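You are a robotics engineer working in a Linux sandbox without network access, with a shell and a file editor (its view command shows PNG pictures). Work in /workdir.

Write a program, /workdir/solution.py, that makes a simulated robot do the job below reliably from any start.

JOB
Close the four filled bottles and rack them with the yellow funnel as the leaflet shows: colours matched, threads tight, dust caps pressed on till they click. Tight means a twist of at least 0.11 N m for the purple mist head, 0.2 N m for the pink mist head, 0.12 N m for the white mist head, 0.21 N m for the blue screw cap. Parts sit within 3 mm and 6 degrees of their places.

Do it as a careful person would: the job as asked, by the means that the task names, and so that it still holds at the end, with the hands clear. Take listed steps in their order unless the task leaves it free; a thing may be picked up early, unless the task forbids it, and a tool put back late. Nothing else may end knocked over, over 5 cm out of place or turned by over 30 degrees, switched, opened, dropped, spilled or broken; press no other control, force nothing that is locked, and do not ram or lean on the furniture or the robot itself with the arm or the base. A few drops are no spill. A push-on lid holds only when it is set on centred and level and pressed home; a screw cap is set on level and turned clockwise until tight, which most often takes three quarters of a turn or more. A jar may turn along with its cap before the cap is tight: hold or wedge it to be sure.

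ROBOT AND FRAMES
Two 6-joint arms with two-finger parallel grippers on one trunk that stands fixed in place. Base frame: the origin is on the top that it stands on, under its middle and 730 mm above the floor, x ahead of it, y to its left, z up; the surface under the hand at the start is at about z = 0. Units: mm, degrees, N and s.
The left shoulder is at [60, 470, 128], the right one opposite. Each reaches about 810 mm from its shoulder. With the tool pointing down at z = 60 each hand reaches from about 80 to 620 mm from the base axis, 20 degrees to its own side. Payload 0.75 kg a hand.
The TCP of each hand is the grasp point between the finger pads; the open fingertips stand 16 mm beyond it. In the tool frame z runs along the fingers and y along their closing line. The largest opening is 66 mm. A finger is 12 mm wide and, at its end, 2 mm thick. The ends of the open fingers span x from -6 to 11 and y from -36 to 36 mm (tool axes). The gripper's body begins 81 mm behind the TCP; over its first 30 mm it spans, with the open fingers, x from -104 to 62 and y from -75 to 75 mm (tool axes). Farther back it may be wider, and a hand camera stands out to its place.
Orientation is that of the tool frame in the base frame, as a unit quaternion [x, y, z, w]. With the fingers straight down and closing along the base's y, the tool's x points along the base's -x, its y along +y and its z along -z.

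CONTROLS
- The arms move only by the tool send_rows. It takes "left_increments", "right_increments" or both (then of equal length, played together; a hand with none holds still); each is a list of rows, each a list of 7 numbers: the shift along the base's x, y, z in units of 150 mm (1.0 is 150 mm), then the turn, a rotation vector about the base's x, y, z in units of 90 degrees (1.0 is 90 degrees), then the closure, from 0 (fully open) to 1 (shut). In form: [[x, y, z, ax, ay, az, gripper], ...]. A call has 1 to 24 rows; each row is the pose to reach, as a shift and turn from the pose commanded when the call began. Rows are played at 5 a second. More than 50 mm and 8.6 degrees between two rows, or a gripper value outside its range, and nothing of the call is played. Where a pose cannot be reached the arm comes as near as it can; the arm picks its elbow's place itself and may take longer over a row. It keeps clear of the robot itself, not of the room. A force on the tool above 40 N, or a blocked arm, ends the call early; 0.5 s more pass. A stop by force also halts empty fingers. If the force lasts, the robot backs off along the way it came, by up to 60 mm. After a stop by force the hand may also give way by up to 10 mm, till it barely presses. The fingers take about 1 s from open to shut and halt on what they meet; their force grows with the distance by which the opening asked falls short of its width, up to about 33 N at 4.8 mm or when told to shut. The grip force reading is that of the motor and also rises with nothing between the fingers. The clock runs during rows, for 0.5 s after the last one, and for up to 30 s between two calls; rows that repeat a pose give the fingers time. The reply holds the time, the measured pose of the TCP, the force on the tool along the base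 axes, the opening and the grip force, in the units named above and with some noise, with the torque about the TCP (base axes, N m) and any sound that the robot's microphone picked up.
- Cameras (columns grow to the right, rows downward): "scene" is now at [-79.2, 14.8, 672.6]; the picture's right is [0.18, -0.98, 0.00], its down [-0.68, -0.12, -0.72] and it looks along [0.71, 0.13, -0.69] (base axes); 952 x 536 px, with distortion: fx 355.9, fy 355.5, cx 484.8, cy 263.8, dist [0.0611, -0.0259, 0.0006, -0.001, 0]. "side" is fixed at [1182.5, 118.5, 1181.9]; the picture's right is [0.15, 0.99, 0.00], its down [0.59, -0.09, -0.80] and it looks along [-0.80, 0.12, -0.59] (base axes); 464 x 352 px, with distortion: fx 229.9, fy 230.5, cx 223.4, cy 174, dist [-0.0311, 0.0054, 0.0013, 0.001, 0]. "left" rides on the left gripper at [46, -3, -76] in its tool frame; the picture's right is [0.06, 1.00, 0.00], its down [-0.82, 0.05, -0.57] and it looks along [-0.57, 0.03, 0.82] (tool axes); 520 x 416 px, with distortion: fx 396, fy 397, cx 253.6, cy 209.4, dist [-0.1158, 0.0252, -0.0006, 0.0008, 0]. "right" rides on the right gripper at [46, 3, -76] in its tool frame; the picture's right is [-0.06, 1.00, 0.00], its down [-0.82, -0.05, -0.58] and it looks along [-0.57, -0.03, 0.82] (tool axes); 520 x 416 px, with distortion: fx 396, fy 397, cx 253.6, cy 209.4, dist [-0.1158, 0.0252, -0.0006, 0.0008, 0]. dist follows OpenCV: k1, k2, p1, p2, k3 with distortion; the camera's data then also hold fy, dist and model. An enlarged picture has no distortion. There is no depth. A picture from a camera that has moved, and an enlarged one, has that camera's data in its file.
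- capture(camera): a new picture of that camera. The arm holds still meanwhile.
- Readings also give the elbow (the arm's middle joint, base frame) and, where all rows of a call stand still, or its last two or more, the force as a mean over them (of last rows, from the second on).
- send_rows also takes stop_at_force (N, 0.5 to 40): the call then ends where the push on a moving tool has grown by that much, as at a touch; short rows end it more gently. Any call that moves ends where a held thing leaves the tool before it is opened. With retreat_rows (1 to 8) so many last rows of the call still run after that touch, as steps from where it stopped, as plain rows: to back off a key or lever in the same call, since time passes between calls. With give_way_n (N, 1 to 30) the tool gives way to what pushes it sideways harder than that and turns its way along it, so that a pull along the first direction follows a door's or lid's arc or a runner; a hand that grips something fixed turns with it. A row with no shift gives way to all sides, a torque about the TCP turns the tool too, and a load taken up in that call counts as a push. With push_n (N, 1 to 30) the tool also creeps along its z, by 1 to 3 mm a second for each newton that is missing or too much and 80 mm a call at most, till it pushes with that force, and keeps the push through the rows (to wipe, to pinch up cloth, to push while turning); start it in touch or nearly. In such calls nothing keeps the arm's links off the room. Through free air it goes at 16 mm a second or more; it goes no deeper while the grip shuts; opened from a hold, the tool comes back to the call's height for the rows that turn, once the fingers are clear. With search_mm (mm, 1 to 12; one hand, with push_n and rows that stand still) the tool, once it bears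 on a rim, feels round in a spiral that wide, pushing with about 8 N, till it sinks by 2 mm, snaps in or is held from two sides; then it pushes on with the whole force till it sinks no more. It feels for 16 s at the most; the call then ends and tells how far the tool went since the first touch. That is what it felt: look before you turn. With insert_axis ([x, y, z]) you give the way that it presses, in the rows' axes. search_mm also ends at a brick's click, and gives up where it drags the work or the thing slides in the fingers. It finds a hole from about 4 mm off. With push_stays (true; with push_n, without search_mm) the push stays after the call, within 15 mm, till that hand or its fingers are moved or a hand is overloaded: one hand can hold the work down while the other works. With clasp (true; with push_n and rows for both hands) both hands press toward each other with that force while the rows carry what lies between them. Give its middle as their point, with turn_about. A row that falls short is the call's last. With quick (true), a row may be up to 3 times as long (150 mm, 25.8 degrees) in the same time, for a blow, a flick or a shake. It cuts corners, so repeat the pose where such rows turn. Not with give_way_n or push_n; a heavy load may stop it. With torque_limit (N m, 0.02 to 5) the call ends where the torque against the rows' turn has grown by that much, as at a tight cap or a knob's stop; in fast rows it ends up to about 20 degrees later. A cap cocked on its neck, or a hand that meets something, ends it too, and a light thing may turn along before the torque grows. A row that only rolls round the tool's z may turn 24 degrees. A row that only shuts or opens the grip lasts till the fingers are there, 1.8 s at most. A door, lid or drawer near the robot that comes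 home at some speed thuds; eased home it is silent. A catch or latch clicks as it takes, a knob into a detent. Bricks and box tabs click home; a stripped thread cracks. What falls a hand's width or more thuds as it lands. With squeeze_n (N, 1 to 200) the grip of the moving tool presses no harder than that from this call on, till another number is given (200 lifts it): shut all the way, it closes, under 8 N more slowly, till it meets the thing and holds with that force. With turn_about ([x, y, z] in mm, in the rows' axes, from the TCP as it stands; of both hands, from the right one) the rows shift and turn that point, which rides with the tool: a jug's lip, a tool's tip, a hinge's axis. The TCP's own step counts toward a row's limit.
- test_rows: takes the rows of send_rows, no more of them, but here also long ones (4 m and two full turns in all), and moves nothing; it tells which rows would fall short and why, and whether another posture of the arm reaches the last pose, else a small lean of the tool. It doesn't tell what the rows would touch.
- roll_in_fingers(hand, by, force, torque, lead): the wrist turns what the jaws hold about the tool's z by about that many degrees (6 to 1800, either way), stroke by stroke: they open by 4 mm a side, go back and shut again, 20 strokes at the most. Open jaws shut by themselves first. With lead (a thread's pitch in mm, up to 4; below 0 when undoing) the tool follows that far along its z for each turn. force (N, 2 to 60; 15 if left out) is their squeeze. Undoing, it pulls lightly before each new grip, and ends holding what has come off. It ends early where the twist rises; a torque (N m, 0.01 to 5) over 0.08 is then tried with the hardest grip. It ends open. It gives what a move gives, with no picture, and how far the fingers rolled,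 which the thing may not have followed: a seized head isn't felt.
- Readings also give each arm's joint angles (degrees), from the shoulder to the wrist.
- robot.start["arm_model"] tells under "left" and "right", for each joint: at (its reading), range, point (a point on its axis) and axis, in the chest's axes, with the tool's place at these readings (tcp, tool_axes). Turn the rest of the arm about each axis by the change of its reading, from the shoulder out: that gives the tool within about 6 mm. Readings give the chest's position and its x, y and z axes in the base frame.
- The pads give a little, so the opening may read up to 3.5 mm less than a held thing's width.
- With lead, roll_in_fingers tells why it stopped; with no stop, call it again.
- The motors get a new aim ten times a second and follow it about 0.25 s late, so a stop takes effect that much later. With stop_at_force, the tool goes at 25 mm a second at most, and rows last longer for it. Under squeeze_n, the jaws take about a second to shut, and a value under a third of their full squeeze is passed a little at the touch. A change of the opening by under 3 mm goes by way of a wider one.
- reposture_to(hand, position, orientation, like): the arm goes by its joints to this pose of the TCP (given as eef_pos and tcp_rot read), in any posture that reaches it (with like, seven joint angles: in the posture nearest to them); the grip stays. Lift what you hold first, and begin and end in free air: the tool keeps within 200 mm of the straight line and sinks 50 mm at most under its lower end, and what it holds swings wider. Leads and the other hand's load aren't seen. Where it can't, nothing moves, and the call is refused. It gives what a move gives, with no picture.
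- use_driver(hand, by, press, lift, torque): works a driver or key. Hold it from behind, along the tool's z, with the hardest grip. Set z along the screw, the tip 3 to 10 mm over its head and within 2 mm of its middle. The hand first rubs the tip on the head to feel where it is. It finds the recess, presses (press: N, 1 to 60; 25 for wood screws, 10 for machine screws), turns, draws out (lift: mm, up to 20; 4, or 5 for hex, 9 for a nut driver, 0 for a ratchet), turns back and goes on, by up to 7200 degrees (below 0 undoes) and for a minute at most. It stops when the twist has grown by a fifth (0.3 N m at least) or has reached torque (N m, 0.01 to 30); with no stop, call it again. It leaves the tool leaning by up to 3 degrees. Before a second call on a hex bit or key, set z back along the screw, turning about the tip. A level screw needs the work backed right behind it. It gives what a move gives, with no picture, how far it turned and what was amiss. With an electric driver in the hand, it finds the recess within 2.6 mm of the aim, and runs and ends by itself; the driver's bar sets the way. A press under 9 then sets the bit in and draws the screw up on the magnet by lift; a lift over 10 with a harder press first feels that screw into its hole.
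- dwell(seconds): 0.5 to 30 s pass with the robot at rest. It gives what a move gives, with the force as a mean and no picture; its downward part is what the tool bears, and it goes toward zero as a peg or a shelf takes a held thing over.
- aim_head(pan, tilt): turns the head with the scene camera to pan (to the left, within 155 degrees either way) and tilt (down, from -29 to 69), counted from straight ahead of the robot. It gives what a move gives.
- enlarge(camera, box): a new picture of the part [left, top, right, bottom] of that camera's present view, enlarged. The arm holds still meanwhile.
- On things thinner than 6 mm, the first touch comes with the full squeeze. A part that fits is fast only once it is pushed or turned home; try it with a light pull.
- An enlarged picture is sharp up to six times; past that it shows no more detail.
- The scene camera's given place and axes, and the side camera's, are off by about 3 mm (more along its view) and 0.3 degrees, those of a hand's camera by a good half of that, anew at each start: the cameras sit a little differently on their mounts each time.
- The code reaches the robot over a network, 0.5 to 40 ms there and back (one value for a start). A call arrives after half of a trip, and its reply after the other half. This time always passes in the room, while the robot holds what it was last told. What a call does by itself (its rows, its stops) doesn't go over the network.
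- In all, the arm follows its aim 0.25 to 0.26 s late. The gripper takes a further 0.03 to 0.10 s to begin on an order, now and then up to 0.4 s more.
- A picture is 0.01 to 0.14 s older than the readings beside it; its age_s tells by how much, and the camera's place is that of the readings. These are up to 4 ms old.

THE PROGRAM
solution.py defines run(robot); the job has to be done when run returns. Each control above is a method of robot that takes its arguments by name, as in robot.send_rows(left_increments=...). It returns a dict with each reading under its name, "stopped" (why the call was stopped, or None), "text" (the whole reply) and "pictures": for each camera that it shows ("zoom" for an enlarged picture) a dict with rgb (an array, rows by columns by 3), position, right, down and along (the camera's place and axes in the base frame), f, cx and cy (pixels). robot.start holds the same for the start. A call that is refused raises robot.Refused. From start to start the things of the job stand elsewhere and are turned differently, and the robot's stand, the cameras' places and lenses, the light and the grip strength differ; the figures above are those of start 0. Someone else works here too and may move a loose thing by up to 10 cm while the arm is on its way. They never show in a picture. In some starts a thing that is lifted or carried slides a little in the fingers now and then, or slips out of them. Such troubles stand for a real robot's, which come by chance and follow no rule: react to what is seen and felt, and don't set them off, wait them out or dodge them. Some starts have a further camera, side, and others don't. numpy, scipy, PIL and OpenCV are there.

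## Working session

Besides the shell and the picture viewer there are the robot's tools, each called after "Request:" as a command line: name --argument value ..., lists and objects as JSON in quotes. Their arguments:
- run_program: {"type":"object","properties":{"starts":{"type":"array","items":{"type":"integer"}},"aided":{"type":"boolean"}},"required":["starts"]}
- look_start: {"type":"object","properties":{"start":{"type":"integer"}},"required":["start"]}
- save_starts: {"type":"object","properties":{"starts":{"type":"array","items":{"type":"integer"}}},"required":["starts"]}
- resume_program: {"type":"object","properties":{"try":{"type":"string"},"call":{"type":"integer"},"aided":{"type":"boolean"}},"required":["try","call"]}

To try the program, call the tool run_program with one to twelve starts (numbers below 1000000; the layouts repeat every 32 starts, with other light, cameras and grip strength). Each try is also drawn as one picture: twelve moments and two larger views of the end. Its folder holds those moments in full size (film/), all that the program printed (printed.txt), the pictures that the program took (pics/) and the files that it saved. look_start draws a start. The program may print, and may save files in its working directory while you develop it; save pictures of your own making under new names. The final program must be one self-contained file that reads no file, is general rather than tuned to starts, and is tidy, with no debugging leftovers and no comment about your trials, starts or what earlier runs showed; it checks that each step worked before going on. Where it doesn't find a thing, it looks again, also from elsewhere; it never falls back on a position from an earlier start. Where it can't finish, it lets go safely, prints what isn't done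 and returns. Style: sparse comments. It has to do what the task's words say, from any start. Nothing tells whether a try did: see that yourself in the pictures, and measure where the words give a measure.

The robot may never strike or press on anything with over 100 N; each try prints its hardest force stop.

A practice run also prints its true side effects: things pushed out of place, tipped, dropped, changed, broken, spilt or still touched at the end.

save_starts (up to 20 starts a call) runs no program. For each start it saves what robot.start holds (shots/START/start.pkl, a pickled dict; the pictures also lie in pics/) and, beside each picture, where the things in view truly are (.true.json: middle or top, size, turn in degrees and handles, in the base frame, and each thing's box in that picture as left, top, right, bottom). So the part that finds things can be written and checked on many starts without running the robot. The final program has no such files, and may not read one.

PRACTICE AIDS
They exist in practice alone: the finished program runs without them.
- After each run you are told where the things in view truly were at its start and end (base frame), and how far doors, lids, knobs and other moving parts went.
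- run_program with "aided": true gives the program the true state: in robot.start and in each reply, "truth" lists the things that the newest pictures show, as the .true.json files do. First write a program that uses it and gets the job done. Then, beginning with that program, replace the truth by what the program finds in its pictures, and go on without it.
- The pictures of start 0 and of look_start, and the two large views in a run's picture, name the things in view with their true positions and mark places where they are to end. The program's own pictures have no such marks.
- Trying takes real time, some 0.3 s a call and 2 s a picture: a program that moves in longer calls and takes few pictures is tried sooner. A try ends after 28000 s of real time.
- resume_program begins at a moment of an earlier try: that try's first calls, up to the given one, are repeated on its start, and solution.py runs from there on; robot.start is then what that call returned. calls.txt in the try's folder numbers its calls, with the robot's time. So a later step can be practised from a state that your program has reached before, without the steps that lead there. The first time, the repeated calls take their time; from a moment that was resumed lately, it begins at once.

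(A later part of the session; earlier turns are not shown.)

View /workdir/dev/a.jpg

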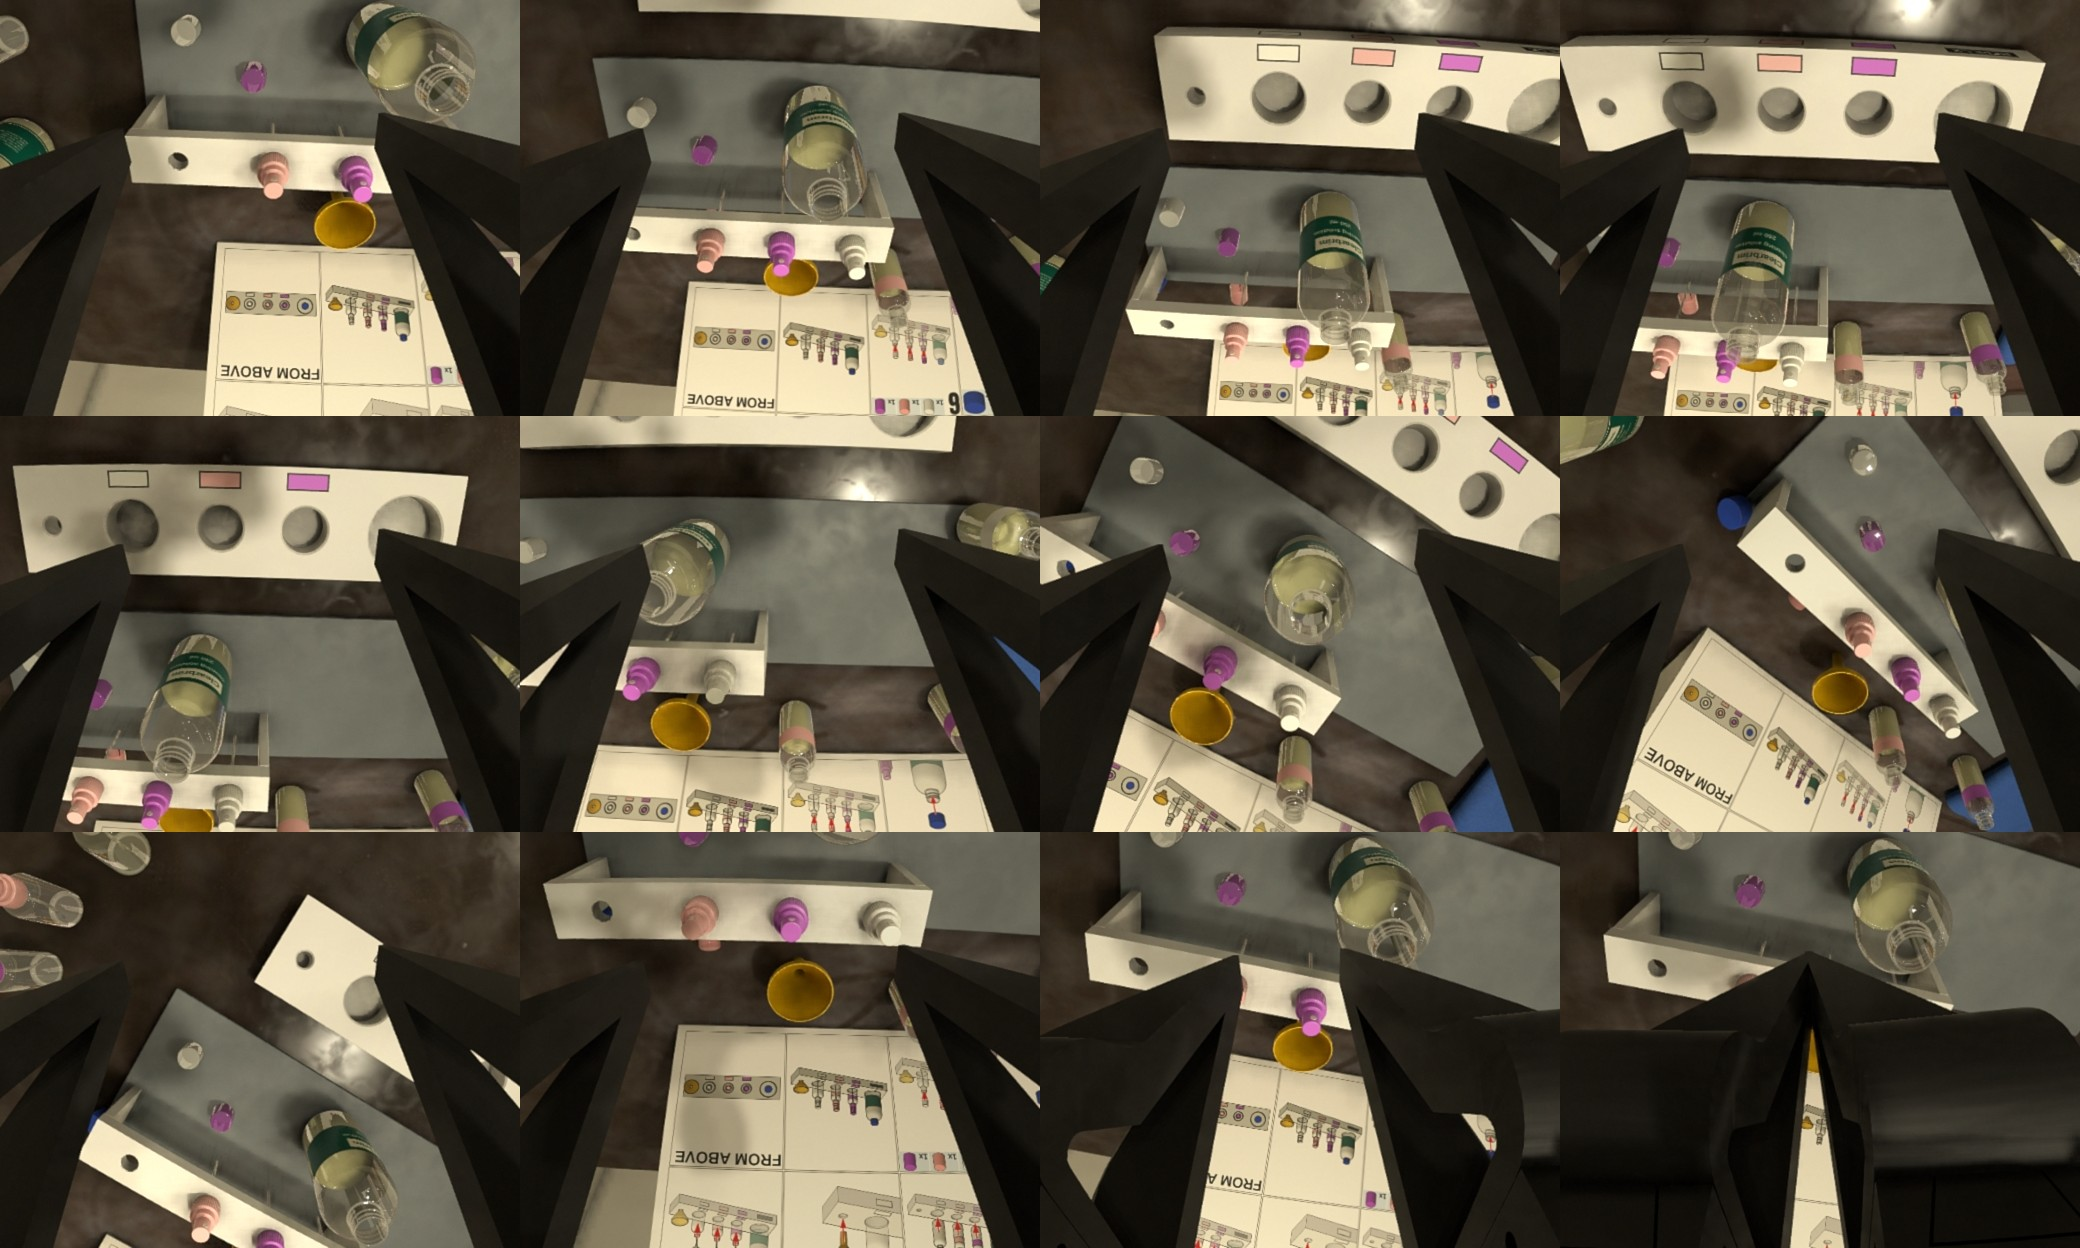

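```bash
cd /workdir
cat > dev/lib0.py <<'E'
import numpy as np, time, pickle, cv2
from scipy.spatial.transform import Rotation as Rot
def Rz(a): return Rot.from_euler('z',a,degrees=True).as_matrix()
def Ry(a): return Rot.from_euler('y',a,degrees=True).as_matrix()
def Rx(a): return Rot.from_euler('x',a,degrees=True).as_matrix()
def rv(w): return cv2.Rodrigues(np.asarray(w,float))[0]
DOWN=np.diag([-1.,1,-1])
KK=[0,1,3,4,5,6]
class Kin:
    def __init__(s,m,chest=(0,0,128.1)):
        k=KK
        s.q0=np.array(m['at'])[k]; s.P=np.array(m['point'])[k]+chest; s.A=np.array(m['axis'])[k]; s.A/=np.linalg.norm(s.A,axis=1)[:,None]
        s.p=np.array(m['tcp'])+chest; s.R=Rot.from_matrix(np.array(m['tool_axes']).T).as_matrix(); s.lim=np.array(m['range'])[k]
    def fk(s,q,full=False):
        R=np.eye(3);t=np.zeros(3);PP=[];AA=[]
        for i in range(6):
            PP.append(R@s.P[i]+t);AA.append(R@s.A[i])
            r=rv(s.A[i]*np.radians(q[i]-s.q0[i])); t=t+R@(s.P[i]-r@s.P[i]); R=R@r
        p=R@s.p+t
        if full: return p,R@s.R,np.array(PP),np.array(AA)
        return p,R@s.R
    def jac(s,q):
        p,R,P,A=s.fk(q,True); return np.vstack([np.cross(A,p-P).T,A.T])
    def ik(s,p,R,q):
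        q=np.array(q,float)
        for _ in range(40):
            a,b=s.fk(q); e=np.r_[p-a,Rot.from_matrix(R@b.T).as_rotvec()]
            if np.abs(e[:3]).max()<.01 and np.abs(e[3:]).max()<1e-4: 
                return q if (q>s.lim[:,0]+3).all() and (q<s.lim[:,1]-3).all() and q[2]>18 else None
            d=np.degrees(np.linalg.lstsq(s.jac(q),e,rcond=None)[0]); q+=d*min(1,20/np.abs(d).max())
        return None
LOG=[]
def strip(r): return {k:(v if k!='pictures' else {c:{a:b for a,b in p.items() if a!='rgb'} for c,p in v.items()}) for k,v in r.items()}
class Ex:
    def __init__(s,robot):
        s.robot=robot; s.r=r=robot.start
        s.cmd={h:[np.array(r[h+'_eef_pos']),Rot.from_quat(r[h+'_tcp_rot']).as_matrix()] for h in('left','right')}
        s.K={h:Kin(r['arm_model'][h]) for h in s.cmd}; s.g={'left':0,'right':0}; s.n=0
    def q(s,h): return np.array(s.r[h+'_joint angles'])[KK]
    def move(s,h,p,R,g=None,hold=0,**kw):
        if s.K[h].ik(np.array(p,float),R,s.q(h)) is None: print('unreach',h,p); return None
        if g is not None: s.g[h]=g
        p0,R0=s.cmd[h]; d=np.array(p)-p0; w=Rot.from_matrix(R@R0.T).as_rotvec(degrees=True)
        n=int(max(1,np.ceil(np.linalg.norm(d)/40),np.ceil(np.linalg.norm(w)/8)))
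        rows=[list(d*k/n/150)+list(w*k/n/90)+[s.g[h]] for k in range(1,n+1)]
        rows+=[rows[-1]]*hold
        s.r=r=s.robot.send_rows(**{h+'_increments':rows},**kw)
        s.cmd[h]=[np.array(p,float),R]
        e=np.array(r[h+'_eef_pos'])-p
        if r['stopped'] or np.linalg.norm(e)>22: print('move',h,p,e.round(1),r['stopped'])
        LOG.append(('move',h,np.array(p),R,strip(r)))
        return r
    def cap(s,c,box=None):
        r=s.robot.capture(camera=c) if box is None else s.robot.enlarge(camera=c,box=[int(b) for b in box])
        p=list(r['pictures'].values())[0]
        s.n+=1; cv2.imwrite(f'im{s.n:03d}.png',p['rgb'][:,:,::-1]); LOG.append(('cap',c,f'im{s.n:03d}.png',strip(r),strip(s.r))); return r
    def save(s): pickle.dump((strip(s.robot.start),LOG),open('log.pkl','wb'))
E
cat dev/lib0.py > solution.py; cat >> solution.py <<'E'
def run(robot):
    X=Ex(robot); T={}
    def note(r):
        for t in r.get('truth',[]): T[t['name']]=t
    X.move('left',(330,330,300),DOWN); X.move('right',(300,-480,330),DOWN)
    robot.aim_head(pan=-20,tilt=55); r=X.cap('scene'); p=r['pictures']['scene']; note(r)
    def px(P):
        d=np.array(P)-p['position']; z=d@p['along']
        return p['cx']+p['f']*(d@p['right'])/z, p['cy']+p['f']*(d@p['down'])/z
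    for P,w in [((210,-140,30),150),((380,-160,30),150),((405,-200,90),79),((600,-190,130),170),((330,-140,30),238)]:
        u,v=px(P); note(X.cap('scene',[u-w,v-w*.56,u+w,v+w*.56]))
    rng=np.random.default_rng(1)
    for h in('right','left'):
        n=0
        while n<(26 if h=='right' else 12):
            tgt=np.array([rng.uniform(200,400),rng.uniform(-280,0) if h=='right' else rng.uniform(-100,20),30])
            yaw=rng.uniform(-30,100) if h=='right' else rng.uniform(-100,10)
            R=Rz(yaw)@Ry(rng.uniform(-20,25))@Rx(rng.uniform(-15,15))@DOWN
            P=tgt-R@np.array([-.5,0,.86])*rng.uniform(260,380)-R@[46,0,-76]
            if not(200<P[2]<360 and 170<P[0]<430) or X.K[h].ik(P,R,X.q(h)) is None: continue
            w=Rot.from_matrix(R@X.cmd[h][1].T).magnitude()
            if w>1.0: continue
            X.move(h,P,R); note(X.cap(h)); n+=1
        if h=='right': X.move('right',(300,-480,330),Rz(30)@DOWN)
    X.save()
    pickle.dump(T,open('truth.pkl','wb'))
E
```

```text
(no output)
```

Request:
run_program --starts '[5,20,24,30]' --aided true

```text
start 5: the program ran to its end; ended at 69 s after 86 calls; force stops 0; side effects: none; picture: runs/005_start5/film.png
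truly, at the start (base frame, mm): yellow funnel middle [479.0, -184.0, 30.0], turned 12.0 degrees; purple-banded bottle middle [476.0, 68.0, 46.0], turned 157.0 degrees; pink-banded bottle middle [500.0, -81.0, 46.0], turned -158.0 degrees; white-banded bottle middle [306.0, 66.0, 55.0], turned -143.0 degrees; refill bottle middle [334.0, -170.0, 78.0], turned -103.0 degrees; purple mist head middle [405.0, -195.0, 74.0], turned -90.0 degrees; purple dust cap middle [367.0, -267.0, 19.0], turned 0.0 degrees; pink mist head middle [405.0, -250.0, 74.0], turned -90.0 degrees; white mist head middle [405.0, -140.0, 74.0], turned -90.0 degrees; white dust cap middle [333.0, -319.0, 19.0], turned -6.0 degrees; blue screw cap middle [436.0, -359.0, 13.0], turned -175.0 degrees; green spray button middle [330.0, 370.0, 109.0], slid to -0.0 (shut 0.0, open 5.0); green spray head middle [330.0, 370.0, 77.0], turned -120.0 degrees; lab beaker middle [480.0, 520.0, 48.0], turned -160.0 degrees; purple spray button middle [339.0, -473.0, 107.0], slid to -0.0 (shut 0.0, open 5.0); green-topped spray bottle middle [330.0, 370.0, 47.0], turned -120.0 degrees
truly, at the end (base frame, mm): yellow funnel middle [479.0, -184.0, 30.0], turned 12.0 degrees; purple-banded bottle middle [476.0, 68.0, 46.0], turned 157.0 degrees; pink-banded bottle middle [500.0, -81.0, 46.0], turned -158.0 degrees; white-banded bottle middle [306.0, 66.0, 55.0], turned -143.0 degrees; refill bottle middle [334.0, -170.0, 78.0], turned -103.0 degrees; purple mist head middle [405.0, -195.0, 74.0], turned -90.0 degrees; purple dust cap middle [367.0, -267.0, 19.0], turned 0.0 degrees; pink mist head middle [405.0, -250.0, 74.0], turned -90.0 degrees; white mist head middle [405.0, -140.0, 74.0], turned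 -90.0 degrees; white dust cap middle [333.0, -319.0, 19.0], turned -6.0 degrees; blue screw cap middle [436.0, -359.0, 13.0], turned -175.0 degrees; flip lid of the solution bottle middle [444.0, -489.0, 163.0], turned to -0.0 degrees (shut 0.0, open 150.0); pink spray button middle [282.0, -482.0, 107.0], slid to -0.0 (shut 0.0, open 5.0); purple spray button middle [339.0, -473.0, 107.0], slid to -0.0 (shut 0.0, open 5.0); teal cap middle [444.0, -489.0, 153.0], turned 160.0 degrees; white spray button middle [212.0, -455.0, 109.0], slid to -0.0 (shut 0.0, open 5.0)
truly, parts that move: green spray button slides from 0 (shut) to 5 (open) mm: -0 at the start, -0 to -0 on the way, -0 at the end; purple spray button slides from 0 (shut) to 5 (open) mm: -0 at the start, -0 to -0 on the way, -0 at the end; blue spray button slides from 0 (shut) to 5 (open) mm: -0 at the start, -0 to -0 on the way, -0 at the end; flip lid of the solution bottle turns from 0 (shut) to 150 (open) degrees: -0 at the start, -0 to -0 on the way, -0 at the end; pink spray button slides from 0 (shut) to 5 (open) mm: -0 at the start, -0 to -0 on the way, -0 at the end; white spray button slides from 0 (shut) to 5 (open) mm: -0 at the start, -0 to -0 on the way, -0 at the end

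start 20: the program ran to its end; ended at 71 s after 86 calls; force stops 0; side effects: none; picture: runs/005_start20/film.png
truly, at the start (base frame, mm): yellow funnel middle [498.0, -164.0, 30.0], turned -30.0 degrees; purple-banded bottle middle [507.0, -278.0, 46.0], turned 173.0 degrees; pink-banded bottle middle [287.0, 187.0, 46.0], turned 107.0 degrees; white-banded bottle middle [407.0, -75.0, 55.0], turned -111.0 degrees; refill bottle middle [517.0, -45.0, 70.0], turned 13.0 degrees; purple mist head middle [405.0, -195.0, 74.0], turned -90.0 degrees; purple dust cap middle [319.0, -116.0, 19.0], turned 73.0 degrees; pink mist head middle [405.0, -250.0, 74.0], turned -90.0 degrees; pink dust cap middle [509.0, -323.0, 11.0], turned 87.0 degrees; white mist head middle [405.0, -140.0, 74.0], turned -90.0 degrees; white dust cap middle [291.0, 44.0, 19.0], turned -27.0 degrees; blue screw cap middle [161.0, 109.0, 8.0], turned 44.0 degrees; green spray button middle [330.0, 370.0, 109.0], slid to -0.0 (shut 0.0, open 5.0); green spray head middle [330.0, 370.0, 77.0], turned -120.0 degrees; lab beaker middle [480.0, 520.0, 48.0], turned -160.0 degrees; green-topped spray bottle middle [330.0, 370.0, 47.0], turned -120.0 degrees
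truly, at the end (base frame, mm): yellow funnel middle [498.0, -164.0, 30.0], turned -30.0 degrees; purple-banded bottle middle [507.0, -278.0, 46.0], turned 173.0 degrees; pink-banded bottle middle [287.0, 187.0, 46.0], turned 107.0 degrees; white-banded bottle middle [407.0, -75.0, 55.0], turned -111.0 degrees; refill bottle middle [517.0, -45.0, 70.0], turned 13.0 degrees; purple mist head middle [405.0, -195.0, 74.0], turned -90.0 degrees; purple dust cap middle [319.0, -116.0, 19.0], turned 73.0 degrees; pink mist head middle [405.0, -250.0, 74.0], turned -90.0 degrees; pink dust cap middle [509.0, -323.0, 11.0], turned 87.0 degrees; white mist head middle [405.0, -140.0, 74.0], turned -90.0 degrees; white dust cap middle [291.0, 44.0, 19.0], turned -27.0 degrees; blue screw cap middle [161.0, 109.0, 8.0], turned 44.0 degrees; flip lid of the solution bottle middle [444.0, -488.0, 163.0], turned to -0.0 degrees (shut 0.0, open 150.0); pink spray button middle [282.0, -481.0, 107.0], slid to -0.0 (shut 0.0, open 5.0); purple spray button middle [339.0, -473.0, 107.0], slid to -0.0 (shut 0.0, open 5.0); teal cap middle [444.0, -489.0, 153.0], turned 160.0 degrees
truly, parts that move: green spray button slides from 0 (shut) to 5 (open) mm: -0 at the start, -0 to -0 on the way, -0 at the end; blue spray button slides from 0 (shut) to 5 (open) mm: -0 at the start, -0 to -0 on the way, -0 at the end; flip lid of the solution bottle turns from 0 (shut) to 150 (open) degrees: -0 at the start, -0 to -0 on the way, -0 at the end; purple spray button slides from 0 (shut) to 5 (open) mm: -0 at the start, -0 to -0 on the way, -0 at the end; white spray button slides from 0 (shut) to 5 (open) mm: -0 at the start, -0 to -0 on the way, -0 at the end; pink spray button slides from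 0 (shut) to 5 (open) mm: -0 at the start, -0 to -0 on the way, -0 at the end

start 24: the program ran to its end; ended at 71 s after 86 calls; force stops 0; side effects: none; picture: runs/005_start24/film.png
truly, at the start (base frame, mm): yellow funnel middle [461.0, -355.0, 30.0], turned -4.0 degrees; purple-banded bottle middle [497.0, 3.0, 46.0], turned -13.0 degrees; pink-banded bottle middle [505.0, -136.0, 46.0], turned -121.0 degrees; white-banded bottle middle [184.0, 72.0, 47.0], turned 49.0 degrees; refill bottle middle [368.0, 48.0, 78.0], turned -23.0 degrees; purple mist head middle [405.0, -195.0, 74.0], turned -90.0 degrees; pink mist head middle [405.0, -250.0, 74.0], turned -90.0 degrees; white mist head middle [405.0, -140.0, 74.0], turned -90.0 degrees; blue screw cap middle [352.0, -40.0, 16.0], turned 109.0 degrees; flip lid of the solution bottle middle [444.0, -489.0, 163.0], turned to -0.0 degrees (shut 0.0, open 150.0); purple spray button middle [339.0, -473.0, 107.0], slid to -0.0 (shut 0.0, open 5.0); teal cap middle [444.0, -489.0, 153.0], turned 160.0 degrees; green spray button middle [330.0, 370.0, 109.0], slid to -0.0 (shut 0.0, open 5.0); purple spray head middle [339.0, -473.0, 75.0], turned -30.0 degrees; pink spray button middle [282.0, -482.0, 107.0], slid to -0.0 (shut 0.0, open 5.0); green spray head middle [330.0, 370.0, 77.0], turned -120.0 degrees
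truly, at the end (base frame, mm): yellow funnel middle [461.0, -355.0, 30.0], turned -4.0 degrees; purple-banded bottle middle [497.0, 3.0, 46.0], turned -13.0 degrees; pink-banded bottle middle [505.0, -136.0, 46.0], turned -121.0 degrees; white-banded bottle middle [184.0, 72.0, 47.0], turned 49.0 degrees; refill bottle middle [368.0, 48.0, 78.0], turned -23.0 degrees; purple mist head middle [405.0, -195.0, 74.0], turned -90.0 degrees; pink mist head middle [405.0, -250.0, 74.0], turned -90.0 degrees; pink dust cap middle [278.0, -148.0, 11.0], turned 3.0 degrees; white mist head middle [405.0, -140.0, 74.0], turned -90.0 degrees; white dust cap middle [337.0, -98.0, 19.0], turned -123.0 degrees; blue screw cap middle [352.0, -40.0, 16.0], turned 109.0 degrees; flip lid of the solution bottle middle [444.0, -489.0, 163.0], turned to -0.0 degrees (shut 0.0, open 150.0); pink spray button middle [282.0, -482.0, 107.0], slid to -0.0 (shut 0.0, open 5.0); purple spray button middle [339.0, -473.0, 107.0], slid to -0.0 (shut 0.0, open 5.0); teal cap middle [444.0, -489.0, 153.0], turned 160.0 degrees; white spray button middle [212.0, -455.0, 109.0], slid to -0.0 (shut 0.0, open 5.0)
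truly, parts that move: flip lid of the solution bottle turns from 0 (shut) to 150 (open) degrees: -0 at the start, -0 to -0 on the way, -0 at the end; purple spray button slides from 0 (shut) to 5 (open) mm: -0 at the start, -0 to -0 on the way, -0 at the end; green spray button slides from 0 (shut) to 5 (open) mm: -0 at the start, -0 to -0 on the way, -0 at the end; pink spray button slides from 0 (shut) to 5 (open) mm: -0 at the start, -0 to -0 on the way, -0 at the end; blue spray button slides from 0 (shut) to 5 (open) mm: -0 at the start, -0 to -0 on the way, -0 at the end; white spray button slides from 0 (shut) to 5 (open) mm: -0 at the start, -0 to -0 on the way, -0 at the end

start 30: the program ran to its end; ended at 69 s after 86 calls; force stops 0; side effects: none; picture: runs/005_start30/film.png
truly, at the start (base frame, mm): yellow funnel middle [498.0, -261.0, 30.0], turned -78.0 degrees; purple-banded bottle middle [494.0, -174.0, 46.0], turned 178.0 degrees; pink-banded bottle middle [180.0, 122.0, 46.0], turned 109.0 degrees; white-banded bottle middle [499.0, 39.0, 47.0], turned 135.0 degrees; refill bottle middle [367.0, 7.0, 78.0], turned 140.0 degrees; purple mist head middle [405.0, -195.0, 74.0], turned -90.0 degrees; pink mist head middle [405.0, -250.0, 74.0], turned -90.0 degrees; pink dust cap middle [350.0, -214.0, 19.0], turned -40.0 degrees; white mist head middle [405.0, -140.0, 74.0], turned -90.0 degrees; blue screw cap middle [235.0, 114.0, 8.0], turned -75.0 degrees; flip lid of the solution bottle middle [444.0, -489.0, 163.0], turned to -0.0 degrees (shut 0.0, open 150.0); teal cap middle [444.0, -489.0, 153.0], turned 160.0 degrees; purple spray button middle [339.0, -473.0, 107.0], slid to -0.0 (shut 0.0, open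 5.0); pink spray button middle [282.0, -482.0, 107.0], slid to -0.0 (shut 0.0, open 5.0); purple spray head middle [339.0, -473.0, 75.0], turned -30.0 degrees; pink spray head middle [282.0, -482.0, 75.0], turned -140.0 degrees
truly, at the end (base frame, mm): yellow funnel middle [498.0, -261.0, 30.0], turned -78.0 degrees; purple-banded bottle middle [494.0, -174.0, 46.0], turned 178.0 degrees; pink-banded bottle middle [180.0, 122.0, 46.0], turned 109.0 degrees; white-banded bottle middle [499.0, 39.0, 47.0], turned 135.0 degrees; refill bottle middle [367.0, 7.0, 78.0], turned 140.0 degrees; purple mist head middle [405.0, -195.0, 74.0], turned -90.0 degrees; purple dust cap middle [278.0, -334.0, 10.0], turned -89.0 degrees; pink mist head middle [405.0, -250.0, 74.0], turned -90.0 degrees; pink dust cap middle [350.0, -214.0, 19.0], turned -40.0 degrees; white mist head middle [405.0, -140.0, 74.0], turned -90.0 degrees; white dust cap middle [346.0, -135.0, 19.0], turned -10.0 degrees; blue screw cap middle [235.0, 114.0, 8.0], turned -75.0 degrees; flip lid of the solution bottle middle [444.0, -489.0, 163.0], turned to -0.0 degrees (shut 0.0, open 150.0); pink spray button middle [282.0, -482.0, 107.0], slid to -0.0 (shut 0.0, open 5.0); purple spray button middle [339.0, -473.0, 107.0], slid to -0.0 (shut 0.0, open 5.0); teal cap middle [444.0, -489.0, 153.0], turned 160.0 degrees
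truly, parts that move: flip lid of the solution bottle turns from 0 (shut) to 150 (open) degrees: -0 at the start, -0 to -0 on the way, -0 at the end; purple spray button slides from 0 (shut) to 5 (open) mm: -0 at the start, -0 to -0 on the way, -0 at the end; pink spray button slides from 0 (shut) to 5 (open) mm: -0 at the start, -0 to -0 on the way, -0 at the end; green spray button slides from 0 (shut) to 5 (open) mm: -0 at the start, -0 to -0 on the way, -0 at the end; blue spray button slides from 0 (shut) to 5 (open) mm: -0 at the start, -0 to -0 on the way, -0 at the end; white spray button slides from 0 (shut) to 5 (open) mm: -0 at the start, -0 to -0 on the way, -0 at the end
```

```bash
cd /workdir; ls runs; python3 - <<'E'
import pickle,glob
T={}
for f in sorted(glob.glob('runs/*/truth.pkl')):
    t=pickle.load(open(f,'rb')); T.update(t); print(f,[(n,t[n]['centre'],t[n]['yaw']) for n in t if 'rack' in n or 'board' in n or 'leaf' in n])
for n,t in T.items(): print({k:v for k,v in t.items() if k not in('box','handles','tilt')})
E
```

```text
003_start5
004_start5
005_start20
005_start24
005_start30
005_start5
runs/005_start20/truth.pkl [('bottle rack', [210.0, -140.0, 16.0], -90.0), ('sprayer board', [365.0, -140.0, 47.0], -90.0)]
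runs/005_start24/truth.pkl [('bottle rack', [210.0, -140.0, 16.0], -90.0), ('sprayer board', [365.0, -140.0, 47.0], -90.0)]
runs/005_start30/truth.pkl [('bottle rack', [210.0, -140.0, 16.0], -90.0), ('sprayer board', [365.0, -140.0, 47.0], -90.0)]
runs/005_start5/truth.pkl [('bottle rack', [210.0, -140.0, 16.0], -90.0), ('sprayer board', [365.0, -140.0, 47.0], -90.0)]
{'name': 'yellow funnel', 'centre': [479.0, -184.0, 30.0], 'size': [52.0, 52.0, 60.0], 'yaw': 12.0, 'foot_top_z': [0.0, 60.0]}
{'name': 'purple-banded bottle', 'centre': [476.0, 68.0, 46.0], 'size': [32.0, 32.0, 92.0], 'yaw': 157.0, 'foot_top_z': [0.0, 93.0]}
{'name': 'pink-banded bottle', 'centre': [500.0, -81.0, 46.0], 'size': [32.0, 32.0, 92.0], 'yaw': -158.0, 'foot_top_z': [0.0, 93.0]}
{'name': 'white-banded bottle', 'centre': [306.0, 66.0, 55.0], 'size': [38.0, 38.0, 94.0], 'yaw': -143.0, 'foot_top_z': [8.0, 103.0]}
{'name': 'refill bottle', 'centre': [334.0, -170.0, 78.0], 'size': [54.0, 54.0, 140.0], 'yaw': -103.0, 'foot_top_z': [8.0, 148.0]}
{'name': 'purple mist head', 'centre': [405.0, -195.0, 74.0], 'size': [21.0, 21.0, 105.0], 'yaw': -90.0, 'foot_top_z': [22.0, 127.0]}
{'name': 'purple dust cap', 'centre': [367.0, -267.0, 19.0], 'size': [19.0, 19.0, 22.0], 'yaw': 0.0, 'foot_top_z': [8.0, 31.0]}
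{'name': 'pink mist head', 'centre': [405.0, -250.0, 74.0], 'size': [21.0, 21.0, 105.0], 'yaw': -90.0, 'foot_top_z': [22.0, 127.0]}
{'name': 'pink dust cap', 'centre': [451.0, -263.0, 10.0], 'size': [19.0, 19.0, 22.0], 'yaw': 55.0, 'foot_top_z': [0.0, 19.0]}
{'name': 'white mist head', 'centre': [405.0, -140.0, 74.0], 'size': [21.0, 21.0, 105.0], 'yaw': -90.0, 'foot_top_z': [22.0, 127.0]}
{'name': 'white dust cap', 'centre': [333.0, -319.0, 19.0], 'size': [19.0, 19.0, 22.0], 'yaw': -6.0, 'foot_top_z': [8.0, 31.0]}
{'name': 'blue screw cap', 'centre': [436.0, -359.0, 13.0], 'size': [26.0, 26.0, 15.0], 'yaw': -175.0, 'foot_top_z': [-3.0, 28.0]}
{'name': 'green spray button', 'centre': [330.0, 370.0, 109.0], 'moves': 'slides', 'axis': [0.0, 0.0, -1.0], 'now': -0.0, 'shut_open': [0.0, 5.0]}
{'name': 'green spray head', 'centre': [330.0, 370.0, 77.0], 'size': [21.0, 21.0, 51.0], 'yaw': -120.0, 'foot_top_z': [52.0, 103.0]}
{'name': 'flip lid of the solution bottle', 'centre': [444.0, -489.0, 163.0], 'moves': 'turns', 'axis': [0.94, -0.34, 0.0], 'pivot': [440.0, -501.0, 158.0], 'now': -0.0, 'shut_open': [0.0, 150.0]}
{'name': 'blue spray button', 'centre': [220.0, 350.0, 107.0], 'moves': 'slides', 'axis': [0.0, 0.0, -1.0], 'now': -0.0, 'shut_open': [0.0, 5.0]}
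{'name': 'blue spray head', 'centre': [220.0, 350.0, 75.0], 'size': [21.0, 21.0, 51.0], 'yaw': 0.0, 'foot_top_z': [50.0, 101.0]}
{'name': 'purple spray button', 'centre': [339.0, -473.0, 107.0], 'moves': 'slides', 'axis': [0.0, 0.0, -1.0], 'now': -0.0, 'shut_open': [0.0, 5.0]}
{'name': 'white spray button', 'centre': [212.0, -455.0, 109.0], 'moves': 'slides', 'axis': [0.0, 0.0, -1.0], 'now': -0.0, 'shut_open': [0.0, 5.0]}
{'name': 'white spray head', 'centre': [212.0, -455.0, 77.0], 'size': [21.0, 21.0, 51.0], 'yaw': 70.0, 'foot_top_z': [52.0, 103.0]}
{'name': 'pink spray button', 'centre': [282.0, -482.0, 107.0], 'moves': 'slides', 'axis': [0.0, 0.0, -1.0], 'now': -0.0, 'shut_open': [0.0, 5.0]}
{'name': 'pink spray head', 'centre': [282.0, -482.0, 75.0], 'size': [21.0, 21.0, 51.0], 'yaw': -140.0, 'foot_top_z': [50.0, 101.0]}
{'name': 'bottle rack', 'centre': [210.0, -140.0, 16.0], 'size': [330.0, 80.0, 32.0], 'yaw': -90.0, 'foot_top_z': [0.0, 32.0]}
{'name': 'sprayer board', 'centre': [365.0, -140.0, 47.0], 'size': [440.0, 150.0, 94.0], 'yaw': -90.0, 'foot_top_z': [0.0, 94.0]}
{'name': 'teal cap', 'centre': [444.0, -489.0, 153.0], 'size': [26.0, 26.0, 20.0], 'yaw': 160.0, 'foot_top_z': [143.0, 163.0]}
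{'name': 'green-topped spray bottle', 'centre': [330.0, 370.0, 47.0], 'size': [38.0, 38.0, 94.0], 'yaw': -120.0, 'foot_top_z': [0.0, 95.0]}
```

```bash
cd /workdir
cd runs/005_start20; python3 -c "
import cv2,numpy as np
im=[cv2.imread(f'im00{i}.png') for i in (2,3,4,6)]; print([i.shape for i in im])
im=[cv2.resize(i,(952,537)) for i in im]
cv2.imwrite('/workdir/dev/a.jpg',np.vstack([np.hstack(im[:2]),np.hstack(im[2:])]),[1,92])"
```

```text
[(537, 952, 3), (537, 952, 3), (537, 952, 3), (537, 952, 3)]
```

View /workdir/dev/a.jpg

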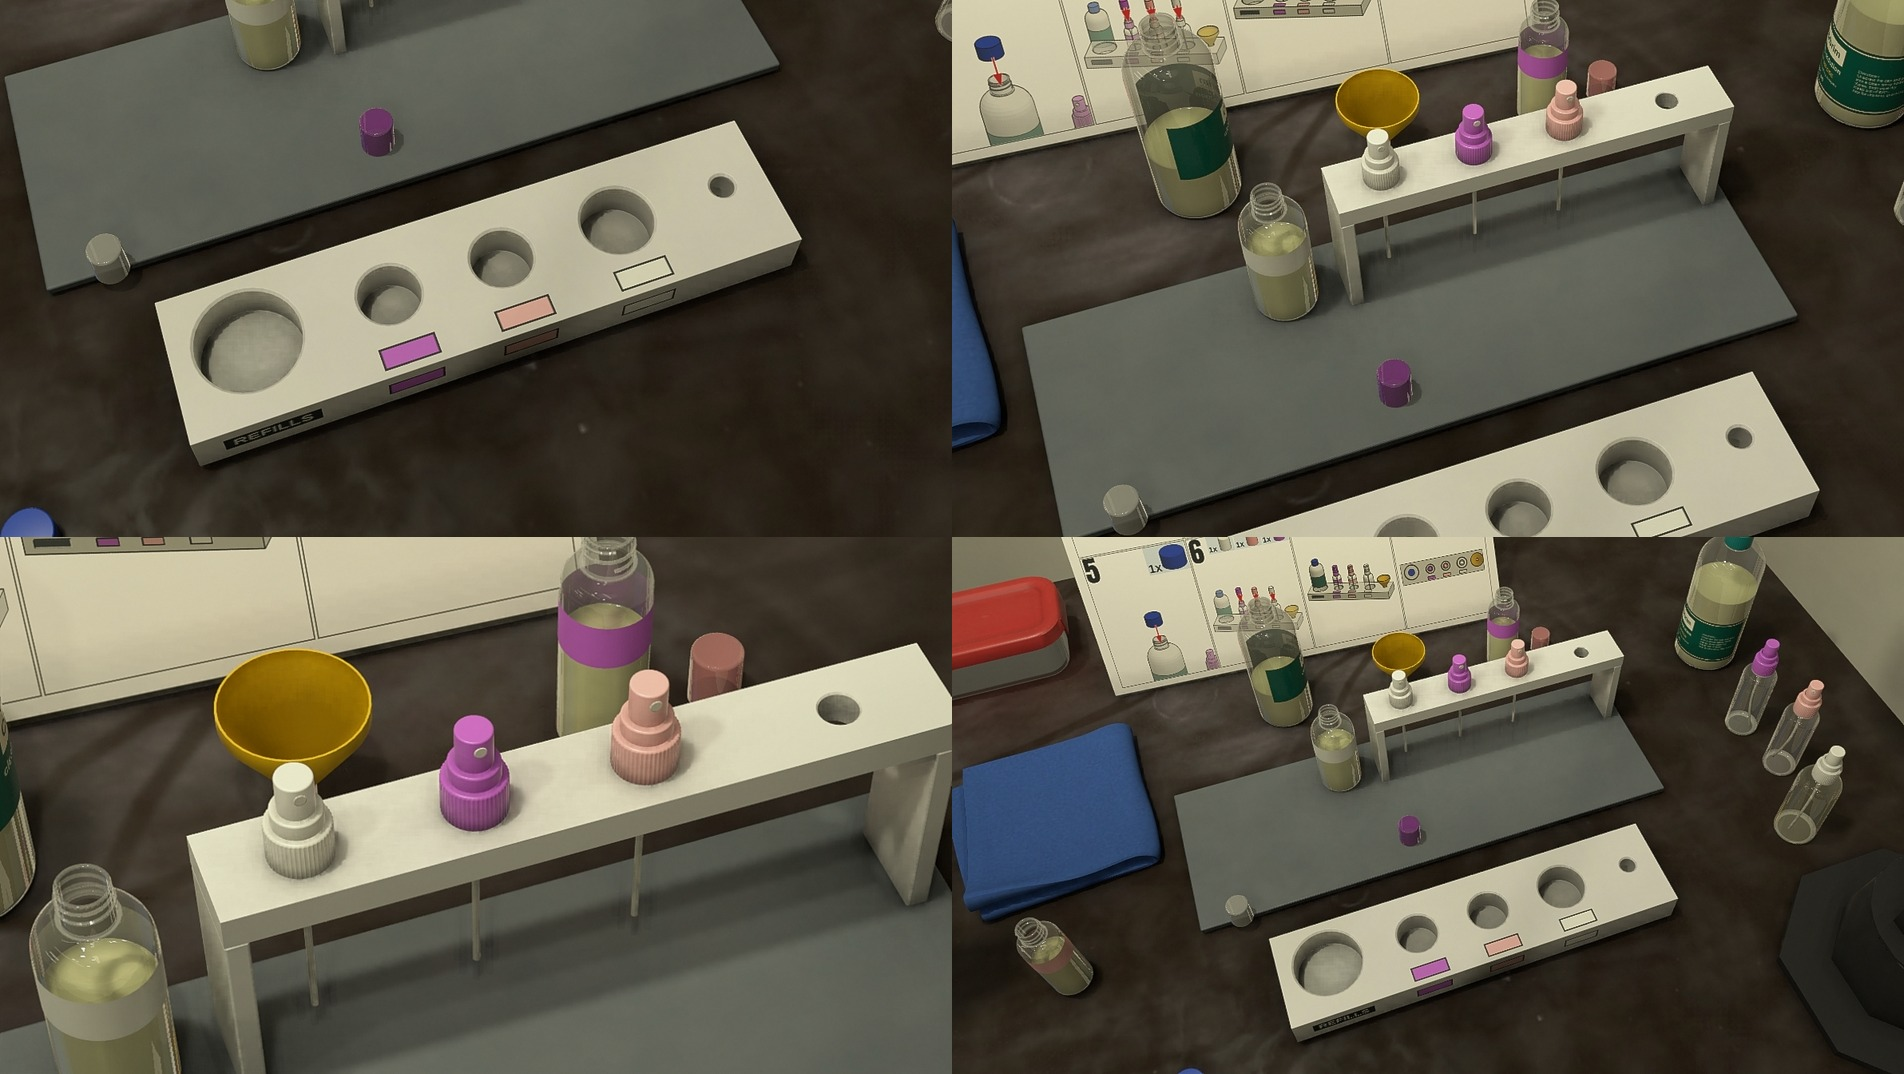

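```bash
cd /workdir; cat > dev/geo.py <<'E'
import pickle,cv2,numpy as np
from scipy.optimize import least_squares
st,L=pickle.load(open('runs/005_start20/log.pkl','rb'))
C={e[2]:list(e[3]['pictures'].values())[0] for e in L if e[0]=='cap'}
def proj(c,X,d):
    R=np.array([c['right'],c['down'],c['along']]); R=R@cv2.Rodrigues(np.array(d[3:]))[0]
    Y=(np.atleast_2d(X)-c['position']-d[:3])@R.T
    return np.c_[c['cx']+c['f']*Y[:,0]/Y[:,2],c['cy']+c['f']*Y[:,1]/Y[:,2]]
obs=[('im002.png',(250,25,32),(155,302)),('im002.png',(170,25,32),(191,444)),('im002.png',(250,-305,32),(735,121)),('im002.png',(170,-305,32),(802,239)),
('im002.png',(440,80,8),(5,77)),('im002.png',(290,80,8),(47,289)),('im002.png',(290,-360,8),(779,63)),('im003.png',(440,80,8),(1023-952,328)),('im003.png',(290,-360,8),(1797-952,315))]
f=lambda d:np.concatenate([(proj(C[n],X,d)[0]-u) for n,X,u in obs]+[d[:3]/10])
s=least_squares(f,np.zeros(6)); d=s.x; print(d,f(d).round(1))
def rect(n,z,x0,x1,y0,y1,k=5):
    xs,ys=np.meshgrid(np.arange(x1,x0,-1/k),np.arange(y1,y0,-1/k),indexing='ij')
    u=proj(C[n],np.c_[xs.ravel(),ys.ravel(),np.full(xs.size,z)],d).reshape(*xs.shape,2).astype('f4')
    im=cv2.remap(cv2.imread('runs/005_start20/'+n),u[...,0],u[...,1],cv2.INTER_CUBIC)
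    for y in range(int(np.ceil(y0/10))*10,y1,10):
        c=int((y1-y)*k); cv2.line(im,(c,0),(c,8),(0,255,255)); 
        if y%20==0: cv2.putText(im,str(y+140),(c-12,22),0,.4,(0,255,255))
    for x in range(int(np.ceil(x0/10))*10,x1,10):
        c=int((x1-x)*k); cv2.line(im,(0,c),(8,c),(0,255,255)); cv2.putText(im,str(x),(10,c+4),0,.4,(0,255,255))
    return im
a=rect('im002.png',32,160,260,-320,40); b=rect('im003.png',94,365,445,-360,0)
cv2.imwrite('dev/a.jpg',np.vstack([a,b]))
E
python3 dev/geo.py
```

```text
[-1.58919341e+00  1.42354139e+00  2.88664410e+00 -2.91998366e-03
  2.22849557e-03 -1.96960771e-03] [ 0.5  0.1 -0.1 -0.1 -1.3 -0.8 -0.8 -0.7 -0.2 -0.3  0.4  0.9  1.1  1.3
 -0.6 -0.4  1.   0.2 -0.2  0.1  0.3]
```

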